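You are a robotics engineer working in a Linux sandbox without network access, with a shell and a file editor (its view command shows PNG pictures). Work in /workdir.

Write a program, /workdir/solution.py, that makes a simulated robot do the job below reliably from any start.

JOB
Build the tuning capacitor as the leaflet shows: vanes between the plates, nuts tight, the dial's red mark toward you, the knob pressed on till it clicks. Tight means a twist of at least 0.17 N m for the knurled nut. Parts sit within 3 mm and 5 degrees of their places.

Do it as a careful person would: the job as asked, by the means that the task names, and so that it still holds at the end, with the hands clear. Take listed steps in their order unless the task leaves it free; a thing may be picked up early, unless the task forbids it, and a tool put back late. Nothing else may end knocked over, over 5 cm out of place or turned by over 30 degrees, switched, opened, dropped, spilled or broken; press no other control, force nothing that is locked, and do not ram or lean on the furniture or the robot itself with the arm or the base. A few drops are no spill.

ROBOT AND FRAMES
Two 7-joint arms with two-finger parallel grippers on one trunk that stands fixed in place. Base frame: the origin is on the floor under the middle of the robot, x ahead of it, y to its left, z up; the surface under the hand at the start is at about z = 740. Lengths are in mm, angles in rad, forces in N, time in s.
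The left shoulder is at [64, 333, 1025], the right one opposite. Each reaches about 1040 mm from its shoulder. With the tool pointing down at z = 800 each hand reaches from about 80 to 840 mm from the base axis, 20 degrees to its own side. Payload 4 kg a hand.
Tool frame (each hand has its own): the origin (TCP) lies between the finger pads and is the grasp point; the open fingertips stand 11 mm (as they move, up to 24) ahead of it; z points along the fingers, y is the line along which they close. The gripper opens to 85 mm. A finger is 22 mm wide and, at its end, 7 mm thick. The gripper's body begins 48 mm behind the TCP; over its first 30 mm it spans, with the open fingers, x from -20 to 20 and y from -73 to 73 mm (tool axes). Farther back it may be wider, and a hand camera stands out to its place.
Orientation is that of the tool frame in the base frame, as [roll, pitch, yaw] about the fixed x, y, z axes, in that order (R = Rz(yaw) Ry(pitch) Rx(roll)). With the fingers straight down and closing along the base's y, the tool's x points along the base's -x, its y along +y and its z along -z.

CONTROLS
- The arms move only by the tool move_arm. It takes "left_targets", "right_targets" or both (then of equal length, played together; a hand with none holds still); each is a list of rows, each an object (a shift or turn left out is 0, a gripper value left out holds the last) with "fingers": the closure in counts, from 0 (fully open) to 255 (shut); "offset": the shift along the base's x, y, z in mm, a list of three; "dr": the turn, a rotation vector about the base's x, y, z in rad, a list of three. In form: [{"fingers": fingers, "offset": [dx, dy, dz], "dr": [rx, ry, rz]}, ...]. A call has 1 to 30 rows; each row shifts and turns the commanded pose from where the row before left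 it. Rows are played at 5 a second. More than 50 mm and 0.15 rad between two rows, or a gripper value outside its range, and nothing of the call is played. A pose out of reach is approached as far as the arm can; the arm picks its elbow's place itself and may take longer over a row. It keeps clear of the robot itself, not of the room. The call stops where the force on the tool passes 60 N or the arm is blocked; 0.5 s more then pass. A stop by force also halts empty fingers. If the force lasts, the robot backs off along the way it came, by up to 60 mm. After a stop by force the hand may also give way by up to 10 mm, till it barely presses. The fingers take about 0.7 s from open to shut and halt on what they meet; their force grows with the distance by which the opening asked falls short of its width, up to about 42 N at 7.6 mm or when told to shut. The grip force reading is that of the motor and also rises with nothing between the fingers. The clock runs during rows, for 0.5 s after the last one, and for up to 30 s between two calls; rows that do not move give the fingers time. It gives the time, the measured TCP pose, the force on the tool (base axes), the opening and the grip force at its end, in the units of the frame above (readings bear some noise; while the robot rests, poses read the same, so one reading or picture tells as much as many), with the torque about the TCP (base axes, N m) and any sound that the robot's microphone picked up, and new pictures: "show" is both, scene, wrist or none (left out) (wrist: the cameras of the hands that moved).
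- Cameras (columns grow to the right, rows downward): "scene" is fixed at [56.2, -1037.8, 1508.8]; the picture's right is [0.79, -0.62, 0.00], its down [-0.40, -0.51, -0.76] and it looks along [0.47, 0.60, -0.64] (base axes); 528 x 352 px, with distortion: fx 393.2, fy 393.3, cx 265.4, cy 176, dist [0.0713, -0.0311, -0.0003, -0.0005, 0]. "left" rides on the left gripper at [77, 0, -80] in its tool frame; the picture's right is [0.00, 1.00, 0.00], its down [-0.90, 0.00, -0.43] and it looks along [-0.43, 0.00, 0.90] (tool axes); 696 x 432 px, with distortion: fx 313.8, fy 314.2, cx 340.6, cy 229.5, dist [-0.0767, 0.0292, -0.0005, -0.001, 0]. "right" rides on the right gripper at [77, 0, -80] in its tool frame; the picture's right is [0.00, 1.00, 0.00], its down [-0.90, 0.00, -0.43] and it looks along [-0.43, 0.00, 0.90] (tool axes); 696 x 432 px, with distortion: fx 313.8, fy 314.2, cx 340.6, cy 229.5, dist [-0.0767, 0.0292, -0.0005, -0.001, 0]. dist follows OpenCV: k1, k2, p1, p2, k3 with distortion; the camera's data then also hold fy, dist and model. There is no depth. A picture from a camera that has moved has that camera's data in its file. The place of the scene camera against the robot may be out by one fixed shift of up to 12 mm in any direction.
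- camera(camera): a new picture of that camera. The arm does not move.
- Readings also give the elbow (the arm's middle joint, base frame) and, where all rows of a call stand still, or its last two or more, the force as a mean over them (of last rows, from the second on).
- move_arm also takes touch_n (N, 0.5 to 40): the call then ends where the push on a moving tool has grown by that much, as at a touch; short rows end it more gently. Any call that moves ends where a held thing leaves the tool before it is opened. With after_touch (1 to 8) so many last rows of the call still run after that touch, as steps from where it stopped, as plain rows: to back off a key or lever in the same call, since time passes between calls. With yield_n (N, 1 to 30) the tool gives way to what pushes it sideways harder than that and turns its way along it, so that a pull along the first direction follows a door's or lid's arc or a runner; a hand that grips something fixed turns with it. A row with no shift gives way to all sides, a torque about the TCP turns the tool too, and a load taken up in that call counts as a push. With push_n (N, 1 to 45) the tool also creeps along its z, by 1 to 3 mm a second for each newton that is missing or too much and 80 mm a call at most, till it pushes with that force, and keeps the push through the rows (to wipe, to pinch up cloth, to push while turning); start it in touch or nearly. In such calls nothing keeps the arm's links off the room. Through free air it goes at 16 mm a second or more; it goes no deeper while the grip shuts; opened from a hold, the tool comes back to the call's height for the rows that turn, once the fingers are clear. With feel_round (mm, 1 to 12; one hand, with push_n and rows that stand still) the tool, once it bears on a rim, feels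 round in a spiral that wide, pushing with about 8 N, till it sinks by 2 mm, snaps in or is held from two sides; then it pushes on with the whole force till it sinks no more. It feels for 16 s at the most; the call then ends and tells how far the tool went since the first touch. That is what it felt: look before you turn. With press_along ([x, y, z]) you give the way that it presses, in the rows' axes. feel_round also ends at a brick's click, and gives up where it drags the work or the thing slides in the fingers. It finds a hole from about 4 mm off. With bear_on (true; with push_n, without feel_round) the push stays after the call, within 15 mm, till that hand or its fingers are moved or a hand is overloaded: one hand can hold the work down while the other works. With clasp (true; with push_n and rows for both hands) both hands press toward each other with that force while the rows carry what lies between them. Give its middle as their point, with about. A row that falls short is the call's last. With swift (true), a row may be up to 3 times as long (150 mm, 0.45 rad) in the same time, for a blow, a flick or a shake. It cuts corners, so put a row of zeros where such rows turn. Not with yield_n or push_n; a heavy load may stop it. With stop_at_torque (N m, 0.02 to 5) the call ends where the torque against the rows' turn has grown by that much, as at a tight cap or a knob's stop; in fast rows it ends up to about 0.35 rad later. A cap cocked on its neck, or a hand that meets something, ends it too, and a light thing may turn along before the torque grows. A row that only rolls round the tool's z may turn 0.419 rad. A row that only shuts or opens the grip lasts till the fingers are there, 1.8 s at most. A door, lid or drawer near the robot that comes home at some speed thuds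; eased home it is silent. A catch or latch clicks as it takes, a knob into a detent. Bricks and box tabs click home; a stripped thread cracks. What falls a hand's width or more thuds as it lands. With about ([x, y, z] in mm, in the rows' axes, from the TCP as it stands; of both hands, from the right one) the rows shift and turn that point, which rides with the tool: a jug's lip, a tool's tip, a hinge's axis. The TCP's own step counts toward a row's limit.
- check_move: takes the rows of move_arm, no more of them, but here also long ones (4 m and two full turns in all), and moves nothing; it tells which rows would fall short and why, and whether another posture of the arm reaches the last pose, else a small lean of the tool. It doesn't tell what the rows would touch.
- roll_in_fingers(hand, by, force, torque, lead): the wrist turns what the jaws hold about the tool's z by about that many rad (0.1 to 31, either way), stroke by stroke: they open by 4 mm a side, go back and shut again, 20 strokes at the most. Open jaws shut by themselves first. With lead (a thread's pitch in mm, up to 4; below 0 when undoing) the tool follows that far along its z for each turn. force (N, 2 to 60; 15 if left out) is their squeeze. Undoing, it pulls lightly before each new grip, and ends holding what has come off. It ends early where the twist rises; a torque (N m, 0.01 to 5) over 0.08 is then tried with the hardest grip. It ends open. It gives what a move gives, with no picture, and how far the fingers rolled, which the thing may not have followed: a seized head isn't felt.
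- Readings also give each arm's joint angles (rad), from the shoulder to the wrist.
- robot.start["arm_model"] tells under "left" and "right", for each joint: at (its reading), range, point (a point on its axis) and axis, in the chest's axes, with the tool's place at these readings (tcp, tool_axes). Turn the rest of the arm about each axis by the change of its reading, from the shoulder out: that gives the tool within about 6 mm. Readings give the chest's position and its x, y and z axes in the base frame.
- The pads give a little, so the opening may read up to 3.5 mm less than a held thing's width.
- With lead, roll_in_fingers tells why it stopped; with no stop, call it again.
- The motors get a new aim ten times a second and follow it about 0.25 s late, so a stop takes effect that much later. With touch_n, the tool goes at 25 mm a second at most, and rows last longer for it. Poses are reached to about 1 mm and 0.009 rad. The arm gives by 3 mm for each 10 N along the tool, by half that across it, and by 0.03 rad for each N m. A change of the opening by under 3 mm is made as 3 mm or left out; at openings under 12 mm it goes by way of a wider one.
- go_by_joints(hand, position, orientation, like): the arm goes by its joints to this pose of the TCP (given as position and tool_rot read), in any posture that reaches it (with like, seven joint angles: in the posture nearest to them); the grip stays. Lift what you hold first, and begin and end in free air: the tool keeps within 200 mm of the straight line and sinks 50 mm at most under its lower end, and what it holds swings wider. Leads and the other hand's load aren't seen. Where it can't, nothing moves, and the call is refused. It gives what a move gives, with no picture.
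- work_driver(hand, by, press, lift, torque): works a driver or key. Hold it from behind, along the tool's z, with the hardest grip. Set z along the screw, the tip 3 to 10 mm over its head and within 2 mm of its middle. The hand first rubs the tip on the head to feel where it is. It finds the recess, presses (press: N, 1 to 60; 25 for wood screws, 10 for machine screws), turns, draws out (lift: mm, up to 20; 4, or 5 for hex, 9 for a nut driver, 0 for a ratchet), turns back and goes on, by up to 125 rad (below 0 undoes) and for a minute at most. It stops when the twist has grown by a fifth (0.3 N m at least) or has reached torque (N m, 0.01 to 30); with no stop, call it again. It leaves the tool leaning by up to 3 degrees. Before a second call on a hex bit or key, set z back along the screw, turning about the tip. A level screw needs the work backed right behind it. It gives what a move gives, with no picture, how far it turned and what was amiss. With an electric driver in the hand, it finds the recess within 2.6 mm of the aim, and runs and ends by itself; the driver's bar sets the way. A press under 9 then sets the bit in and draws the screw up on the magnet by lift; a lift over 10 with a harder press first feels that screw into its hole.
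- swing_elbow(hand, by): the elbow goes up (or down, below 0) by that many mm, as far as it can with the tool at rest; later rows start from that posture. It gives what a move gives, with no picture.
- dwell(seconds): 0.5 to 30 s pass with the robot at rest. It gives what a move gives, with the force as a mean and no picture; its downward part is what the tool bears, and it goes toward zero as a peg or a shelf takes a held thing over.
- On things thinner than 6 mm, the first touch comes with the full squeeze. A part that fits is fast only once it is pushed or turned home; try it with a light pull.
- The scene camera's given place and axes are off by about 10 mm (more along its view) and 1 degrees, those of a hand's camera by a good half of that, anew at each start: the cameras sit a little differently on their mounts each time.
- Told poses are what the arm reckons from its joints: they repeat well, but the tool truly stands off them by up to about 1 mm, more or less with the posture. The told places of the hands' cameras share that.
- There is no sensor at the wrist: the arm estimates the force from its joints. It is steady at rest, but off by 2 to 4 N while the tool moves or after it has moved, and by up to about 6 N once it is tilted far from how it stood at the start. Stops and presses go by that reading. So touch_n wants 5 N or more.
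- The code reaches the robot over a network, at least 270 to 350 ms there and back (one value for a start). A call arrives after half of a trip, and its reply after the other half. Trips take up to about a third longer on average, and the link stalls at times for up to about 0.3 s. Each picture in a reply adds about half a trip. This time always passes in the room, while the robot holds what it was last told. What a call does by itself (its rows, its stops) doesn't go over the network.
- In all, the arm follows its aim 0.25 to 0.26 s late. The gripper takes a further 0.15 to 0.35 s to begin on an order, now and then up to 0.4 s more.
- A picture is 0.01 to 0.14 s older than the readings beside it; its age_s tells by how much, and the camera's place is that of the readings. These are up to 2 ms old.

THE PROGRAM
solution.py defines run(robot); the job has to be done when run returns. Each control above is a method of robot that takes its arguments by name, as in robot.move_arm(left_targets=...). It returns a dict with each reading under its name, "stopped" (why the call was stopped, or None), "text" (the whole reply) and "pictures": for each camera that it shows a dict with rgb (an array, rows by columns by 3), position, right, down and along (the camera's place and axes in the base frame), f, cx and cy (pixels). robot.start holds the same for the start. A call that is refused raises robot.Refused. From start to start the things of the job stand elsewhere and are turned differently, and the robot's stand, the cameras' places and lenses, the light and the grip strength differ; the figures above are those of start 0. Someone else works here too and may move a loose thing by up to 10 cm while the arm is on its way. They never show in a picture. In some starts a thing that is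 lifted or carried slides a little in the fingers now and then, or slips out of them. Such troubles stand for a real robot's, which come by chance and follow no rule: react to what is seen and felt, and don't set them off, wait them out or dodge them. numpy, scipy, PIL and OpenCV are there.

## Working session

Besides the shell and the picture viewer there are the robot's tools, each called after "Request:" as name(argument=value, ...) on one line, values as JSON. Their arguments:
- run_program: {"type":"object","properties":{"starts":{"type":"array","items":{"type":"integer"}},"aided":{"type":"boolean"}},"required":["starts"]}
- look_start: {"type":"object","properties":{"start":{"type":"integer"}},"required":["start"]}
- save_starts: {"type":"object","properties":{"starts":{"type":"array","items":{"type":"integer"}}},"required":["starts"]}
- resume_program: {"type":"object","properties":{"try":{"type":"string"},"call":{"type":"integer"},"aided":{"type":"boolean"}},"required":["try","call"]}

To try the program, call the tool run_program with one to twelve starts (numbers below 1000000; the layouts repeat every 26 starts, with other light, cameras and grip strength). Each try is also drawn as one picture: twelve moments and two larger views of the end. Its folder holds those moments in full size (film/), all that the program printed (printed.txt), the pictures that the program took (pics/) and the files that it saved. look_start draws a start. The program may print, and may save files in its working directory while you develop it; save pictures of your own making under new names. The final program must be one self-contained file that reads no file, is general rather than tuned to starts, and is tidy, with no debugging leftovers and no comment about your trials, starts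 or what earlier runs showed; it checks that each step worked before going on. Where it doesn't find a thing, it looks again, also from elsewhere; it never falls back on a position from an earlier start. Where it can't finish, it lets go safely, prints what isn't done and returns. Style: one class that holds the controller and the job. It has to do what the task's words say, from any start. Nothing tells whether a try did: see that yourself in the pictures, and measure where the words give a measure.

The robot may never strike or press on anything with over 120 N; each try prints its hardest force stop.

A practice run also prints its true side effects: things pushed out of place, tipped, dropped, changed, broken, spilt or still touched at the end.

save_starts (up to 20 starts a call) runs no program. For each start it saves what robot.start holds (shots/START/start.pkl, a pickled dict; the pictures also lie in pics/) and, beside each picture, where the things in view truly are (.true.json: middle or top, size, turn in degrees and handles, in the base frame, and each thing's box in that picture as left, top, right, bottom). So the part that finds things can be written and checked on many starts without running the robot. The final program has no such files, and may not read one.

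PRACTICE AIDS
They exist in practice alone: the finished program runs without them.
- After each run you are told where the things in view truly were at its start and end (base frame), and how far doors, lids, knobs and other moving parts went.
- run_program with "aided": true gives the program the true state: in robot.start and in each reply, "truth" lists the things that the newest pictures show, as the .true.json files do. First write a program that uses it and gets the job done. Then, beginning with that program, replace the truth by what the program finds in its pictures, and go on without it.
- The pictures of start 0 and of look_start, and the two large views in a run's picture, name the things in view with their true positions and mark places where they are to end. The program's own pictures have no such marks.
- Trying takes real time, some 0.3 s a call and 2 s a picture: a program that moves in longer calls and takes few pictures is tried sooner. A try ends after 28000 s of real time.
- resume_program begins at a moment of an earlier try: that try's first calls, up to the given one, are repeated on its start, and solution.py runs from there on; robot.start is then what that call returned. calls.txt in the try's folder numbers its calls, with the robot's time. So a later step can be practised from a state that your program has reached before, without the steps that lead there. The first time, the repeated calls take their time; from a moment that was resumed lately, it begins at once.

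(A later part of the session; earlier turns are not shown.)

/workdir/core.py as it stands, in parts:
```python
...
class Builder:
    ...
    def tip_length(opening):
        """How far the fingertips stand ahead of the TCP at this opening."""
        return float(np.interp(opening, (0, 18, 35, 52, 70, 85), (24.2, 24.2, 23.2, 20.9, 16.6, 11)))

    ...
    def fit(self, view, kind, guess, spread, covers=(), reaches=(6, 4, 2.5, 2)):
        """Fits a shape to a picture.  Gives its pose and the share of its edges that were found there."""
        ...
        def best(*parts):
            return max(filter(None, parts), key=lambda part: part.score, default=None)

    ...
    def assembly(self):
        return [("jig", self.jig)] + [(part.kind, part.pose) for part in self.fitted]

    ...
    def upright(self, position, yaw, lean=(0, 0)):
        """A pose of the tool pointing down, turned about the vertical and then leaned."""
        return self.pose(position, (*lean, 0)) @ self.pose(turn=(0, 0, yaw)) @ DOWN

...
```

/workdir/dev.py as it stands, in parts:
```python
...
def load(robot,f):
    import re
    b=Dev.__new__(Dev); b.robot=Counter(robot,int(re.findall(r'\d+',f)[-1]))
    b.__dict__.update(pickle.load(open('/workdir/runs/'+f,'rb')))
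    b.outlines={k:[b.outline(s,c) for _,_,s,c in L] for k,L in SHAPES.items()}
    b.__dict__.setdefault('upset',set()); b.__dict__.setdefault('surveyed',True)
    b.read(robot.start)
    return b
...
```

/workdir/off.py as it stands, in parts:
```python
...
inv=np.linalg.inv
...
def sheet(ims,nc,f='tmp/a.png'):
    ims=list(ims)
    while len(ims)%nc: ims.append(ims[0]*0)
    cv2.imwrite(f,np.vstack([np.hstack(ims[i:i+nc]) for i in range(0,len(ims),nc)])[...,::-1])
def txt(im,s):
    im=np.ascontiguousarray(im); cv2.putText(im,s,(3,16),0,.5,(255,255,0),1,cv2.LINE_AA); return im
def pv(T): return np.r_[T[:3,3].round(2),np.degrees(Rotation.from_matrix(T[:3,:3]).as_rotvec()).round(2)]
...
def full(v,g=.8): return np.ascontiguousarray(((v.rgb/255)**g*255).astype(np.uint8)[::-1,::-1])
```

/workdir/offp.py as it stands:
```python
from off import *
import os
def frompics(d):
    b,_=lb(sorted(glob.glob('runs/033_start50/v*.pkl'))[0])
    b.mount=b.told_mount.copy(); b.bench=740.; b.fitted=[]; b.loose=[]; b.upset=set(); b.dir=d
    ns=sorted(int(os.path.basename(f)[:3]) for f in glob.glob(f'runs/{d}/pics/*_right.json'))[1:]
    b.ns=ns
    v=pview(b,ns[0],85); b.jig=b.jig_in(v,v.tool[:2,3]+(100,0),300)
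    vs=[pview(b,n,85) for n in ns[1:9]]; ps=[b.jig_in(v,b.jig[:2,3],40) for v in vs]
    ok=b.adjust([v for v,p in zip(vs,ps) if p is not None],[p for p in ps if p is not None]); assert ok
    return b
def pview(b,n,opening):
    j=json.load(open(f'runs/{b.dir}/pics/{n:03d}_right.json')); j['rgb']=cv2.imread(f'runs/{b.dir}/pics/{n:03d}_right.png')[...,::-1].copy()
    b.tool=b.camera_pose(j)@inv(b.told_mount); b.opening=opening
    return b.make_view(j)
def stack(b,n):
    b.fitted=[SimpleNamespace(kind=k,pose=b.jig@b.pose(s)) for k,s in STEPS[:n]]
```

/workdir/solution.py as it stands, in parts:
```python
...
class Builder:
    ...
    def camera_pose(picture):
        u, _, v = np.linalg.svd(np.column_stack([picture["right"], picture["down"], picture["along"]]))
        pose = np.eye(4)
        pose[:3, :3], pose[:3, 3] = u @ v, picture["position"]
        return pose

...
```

View /workdir/tmp/b.png

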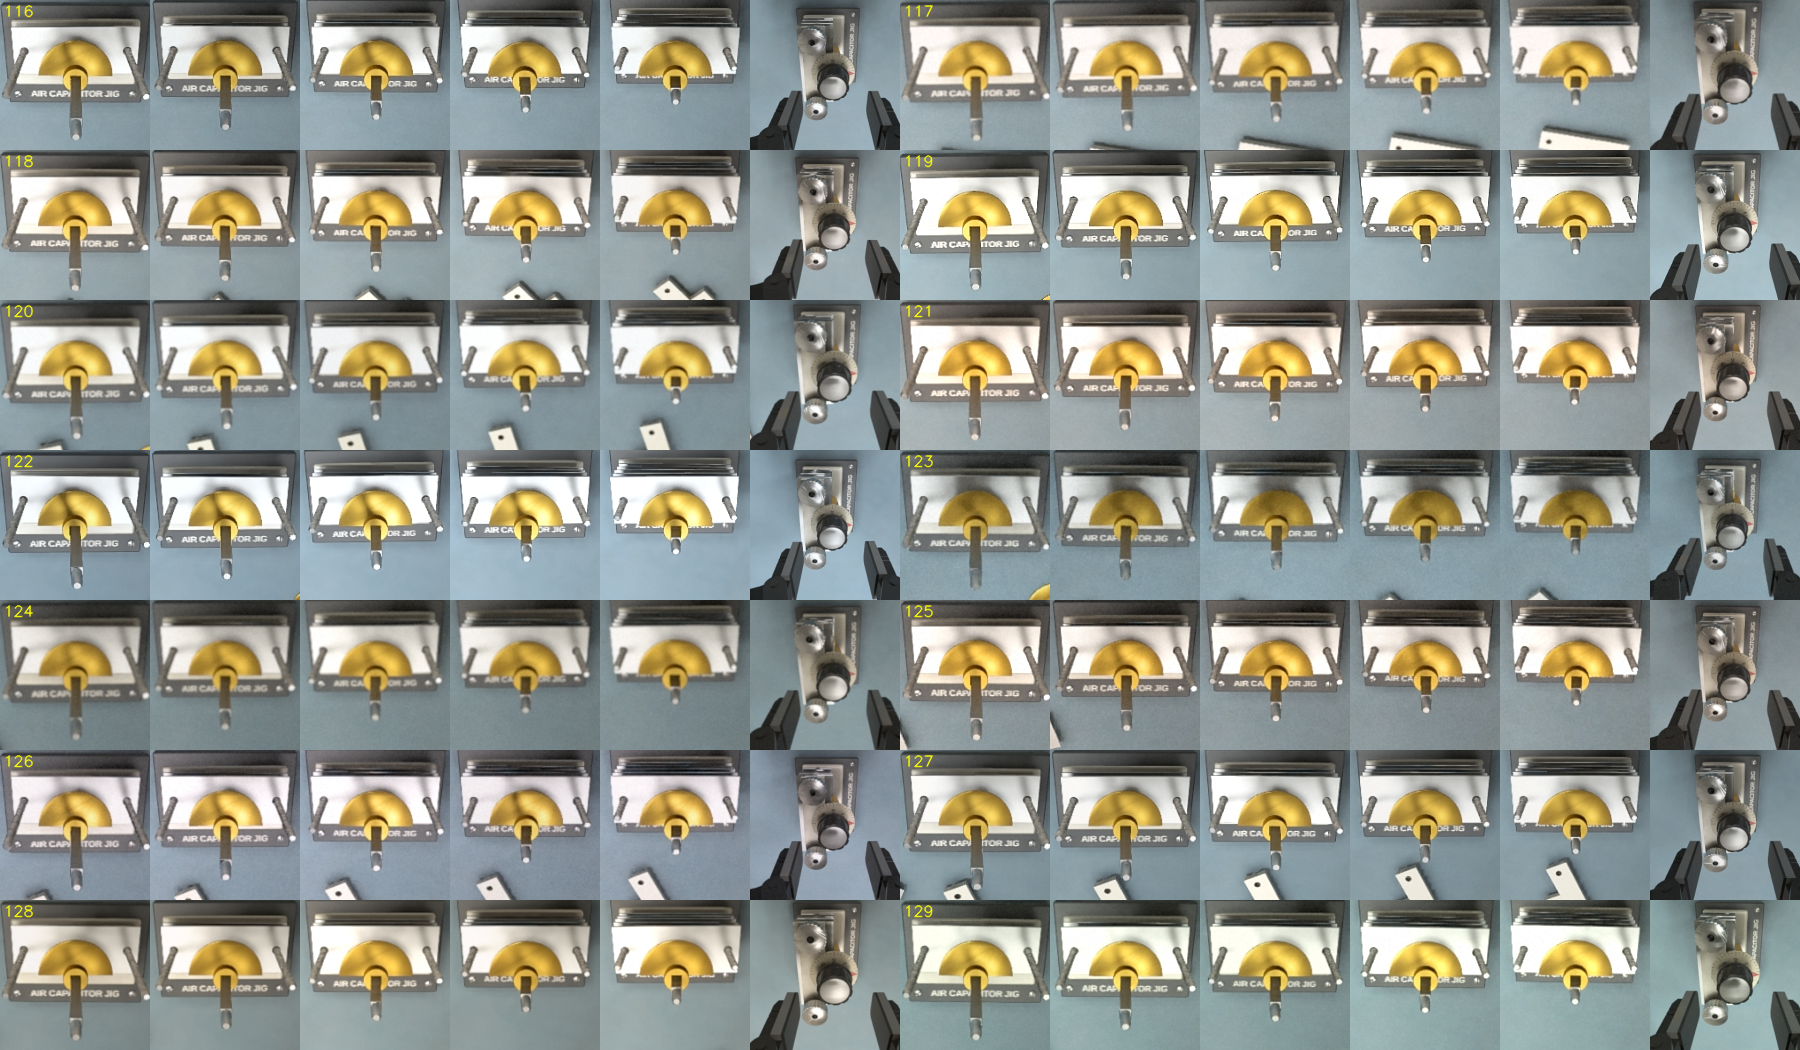

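View /workdir/tmp/a.png

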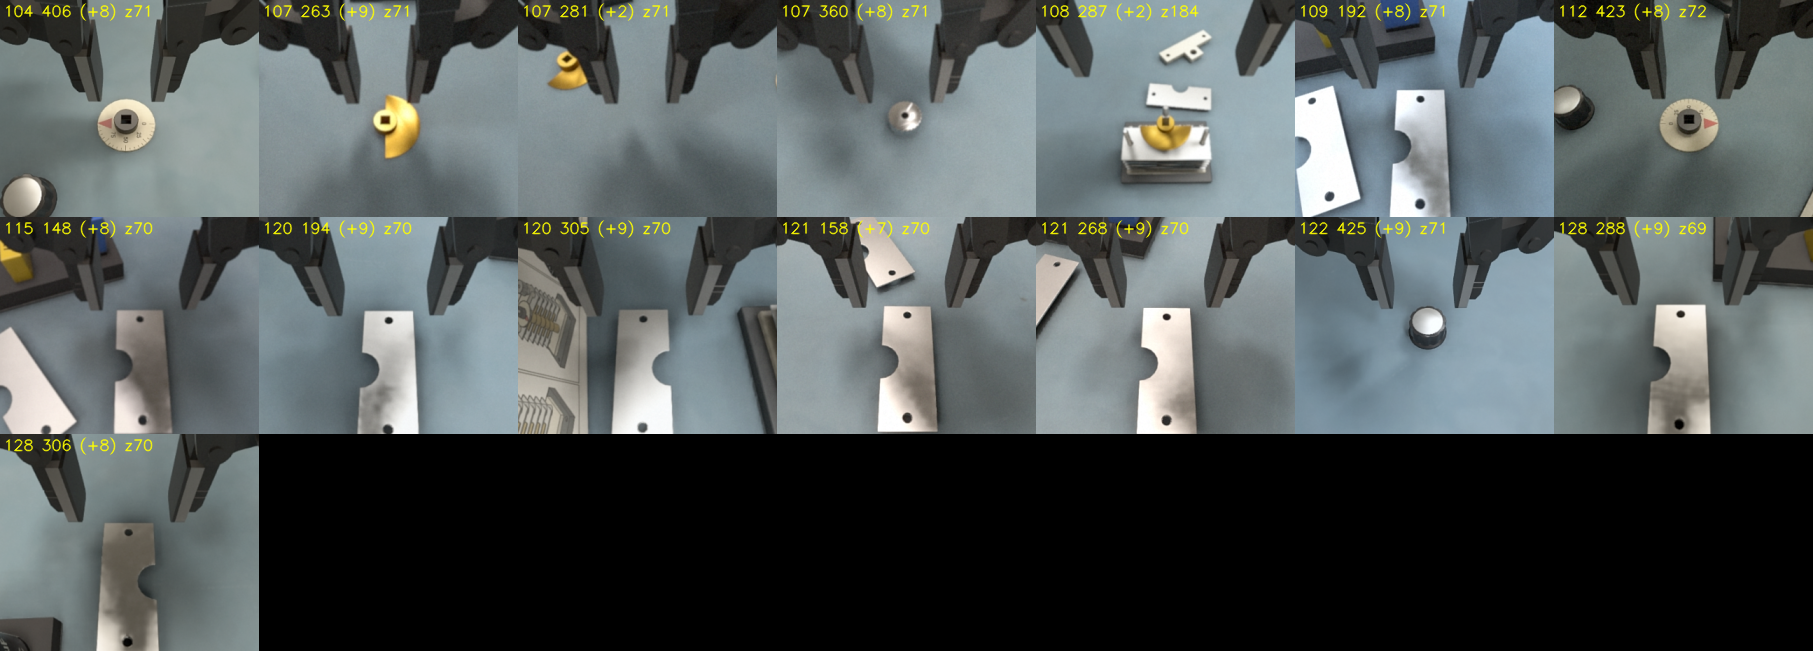

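```bash
cd /workdir && cat > t43.py <<'E'
from offp import *
ims=[]
for s in (104,105,113,116,126,127):
    d=glob.glob('runs/04[345]_start%d'%s)[0]; b=frompics(d[5:]); P={}
    for n in b.ns:
        j=json.load(open(f'{d}/pics/{n:03d}_right.json')); P[n]=b.camera_pose(j)@inv(b.told_mount)
    c=[n for n in b.ns[9:] if 75<np.linalg.norm((P[n]-b.jig)[:2,3])<160 and 128<P[n][2,3]-b.bench<147]
    row=[txt(cv2.resize(full(pview(b,n,40))[60:280,265:445],(90,110),interpolation=cv2.INTER_AREA),str(s) if i==0 else '') for i,n in enumerate(c)]
    ims+=row+[row[0]*0]*(17-len(row))
sheet(ims,17)
E
python3 t43.py; md5sum solution.py final_v2.py runs/045_start129/solution.py runs/043_start104/solution.py; grep -c '^class ' solution.py; grep -n '^import\|^from' solution.py; grep -niE 'truth|debug|trial|todo|open\(|/workdir|start ?[0-9]' solution.py; grep -n 'print(' solution.py; cat runs/04[345]_*/printed.txt | sort | uniq -c
```

```text
d60c58f39a82b438d46fd6ae35d4cfdc  solution.py
d60c58f39a82b438d46fd6ae35d4cfdc  final_v2.py
d60c58f39a82b438d46fd6ae35d4cfdc  runs/045_start129/solution.py
d60c58f39a82b438d46fd6ae35d4cfdc  runs/043_start104/solution.py
1
6:from types import SimpleNamespace
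8:import cv2
9:import numpy as np
10:from scipy.spatial import cKDTree
11:from scipy.spatial.transform import Rotation
373:    def footprint(self, kind, place, points):
398:        away = [self.footprint(kind, self.pose(turn=(0, 0, yaw)), square) for yaw in yaws]
512:        return all(self.footprint(other.kind, self.place(other.kind, other.pose), points).min() > -4
725:            covered &= self.footprint(kind, self.place(kind, pose), points) > 6
1021:                bare = self.footprint(part.kind, place, near).min(initial=50) - 10
1302:            print("The part fell while it was being laid down.")
1309:            print("The capacitor is built.")
1312:            print(f"Not finished: {trouble}. Still to be fitted: {left}.")
     26 The capacitor is built.
```

View /workdir/tmp/a.png

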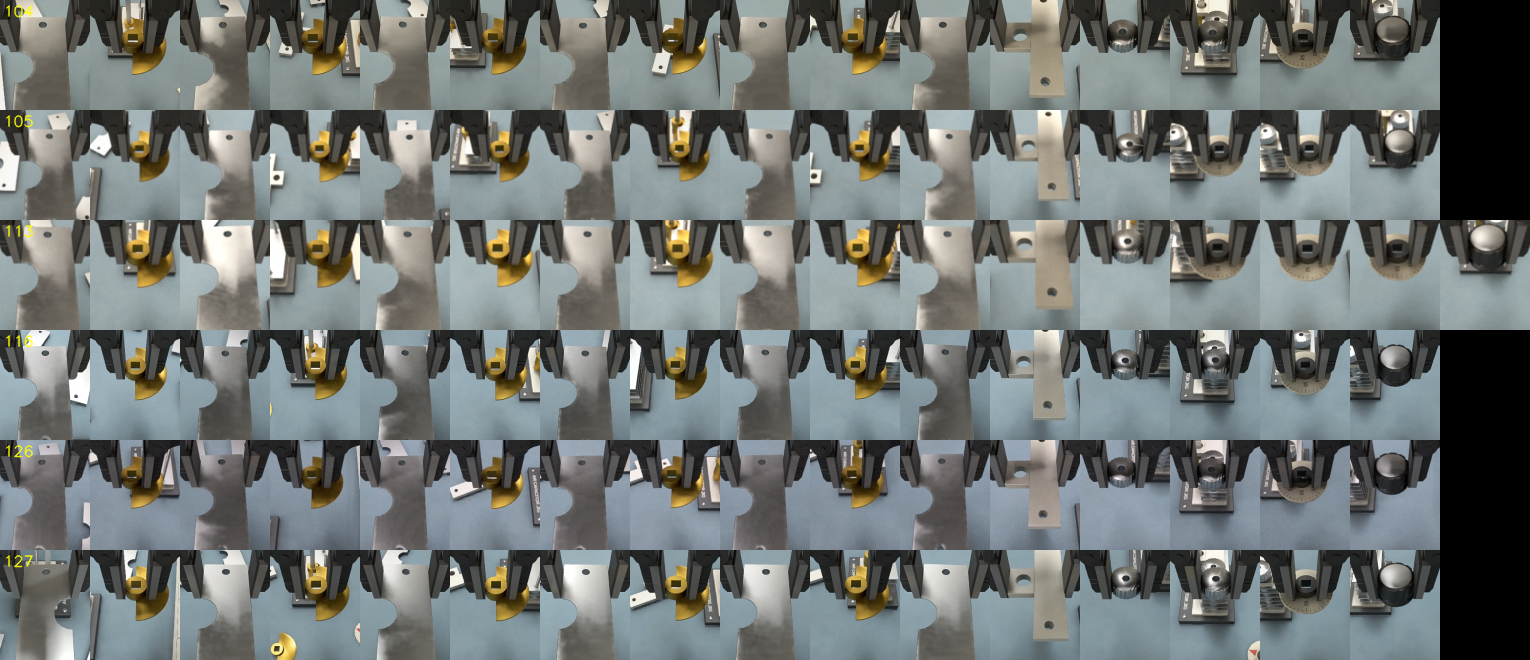

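```bash
cd /workdir && cat > t44.py <<'E'
from offp import *
ims=[]
for s,k in ((113,14),(105,10)):
    d=glob.glob('runs/04[345]_start%d'%s)[0]; b=frompics(d[5:]); stack(b,14)
    for n in b.ns[-k-5:-5]:
        v=pview(b,n,17.8); held=None; best=(None,0)
        for sg in (1,-1):
            h=inv(b.upright((0,0,2.8+b.tip_length(18)),sg*np.pi/2)); p,q=b.fit(v,'dial',v.tool@h,(1,1,.15,.01,.01,0),b.assembly()[:1])
            if q>best[1]: best=(pv(inv(h)@inv(v.tool)@p)[:3],q)
        print(s,n,pv(inv(b.jig)@v.tool)[:3],best[0],round(best[1],2))
        ims.append(txt(cv2.resize(full(v)[80:260,265:445],(225,225),interpolation=cv2.INTER_CUBIC),'%d %d'%(s,n)))
sheet(ims,8)
E
python3 t44.py
```

```text
113 409 [ 17.37  36.04 144.69] [-0.24  0.09 -0.01] 0.09
113 412 [ 114.92 -204.59   71.18] [ 0.48  0.88 -0.01] 0.08
113 419 [ 54.85 -97.08 144.58] [ 0.9  -0.87  0.01] 0.6
113 422 [  1.01  -0.95 137.65] [-0.6   1.18 -0.05] 0.5
113 429 [-139.28  -59.73   71.39] [ 0.45  1.42 -0.01] 0.11
113 436 [-101.17  -43.38  144.33] [ 0.62 -0.11 -0.04] 0.62
113 439 [  0.6   -0.2  137.28] [-0.57  0.2  -0.05] 0.51
113 447 [ 60.8  138.97  70.86] [-0.07  0.94 -0.01] 0.15
113 449 [ 59.69 140.42  71.52] [-0.05  0.55 -0.01] 0.12
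113 457 [ 44.04 100.58 144.4 ] [-0.83  0.66 -0.06] 0.56
113 460 [  0.77  -0.85 137.92] [ 0.47 -0.77 -0.05] 0.6
113 464 [  1.12  -2.47 108.69] [ 0.44 -0.89 -0.04] 0.59
113 469 [  1.54  -2.7  144.27] [-0.55 -1.54 -0.03] 0.22
113 471 [  93.32 -272.52   71.59] [ 0.12  1.35 -0.01] 0.15
105 392 [ 18.61  37.28 124.39] [ 0.03 -0.14 -0.  ] 0.24
105 396 [ 18.74  36.08 112.29] [ 1.16  0.08 -0.01] 0.26
105 414 [ 17.04  36.31 144.59] [-0.25  0.36 -0.  ] 0.12
105 416 [ 151.49 -174.12   71.93] [-0.76 -1.46 -0.02] 0.12
105 423 [ 72.14 -84.24 144.88] [ 1.23  0.62 -0.02] 0.66
105 430 [ 100.9  -120.36   71.59] [0.16 0.1  0.  ] 0.09
105 438 [ 69.51 -85.9  144.43] [-1.19 -0.32  0.02] 0.7
105 441 [  1.34   0.07 137.74] [-0.88  0.06 -0.04] 0.68
105 445 [  1.03  -0.86 109.41] [ 0.85  0.09 -0.01] 0.54
105 450 [  1.17  -0.76 144.42] [-0.13 -0.85 -0.03] 0.18
```

View /workdir/tmp/a.png

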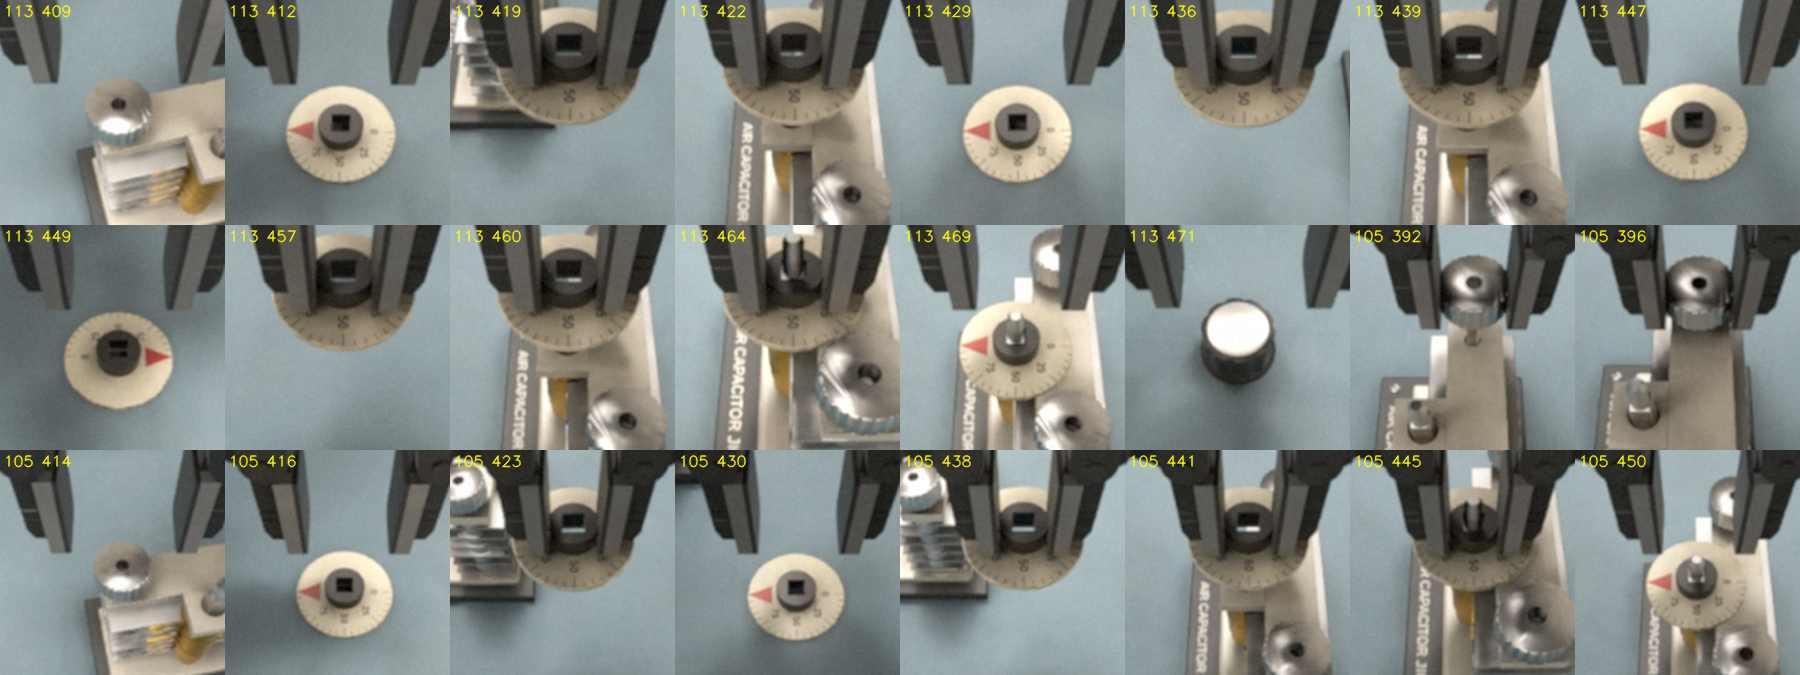

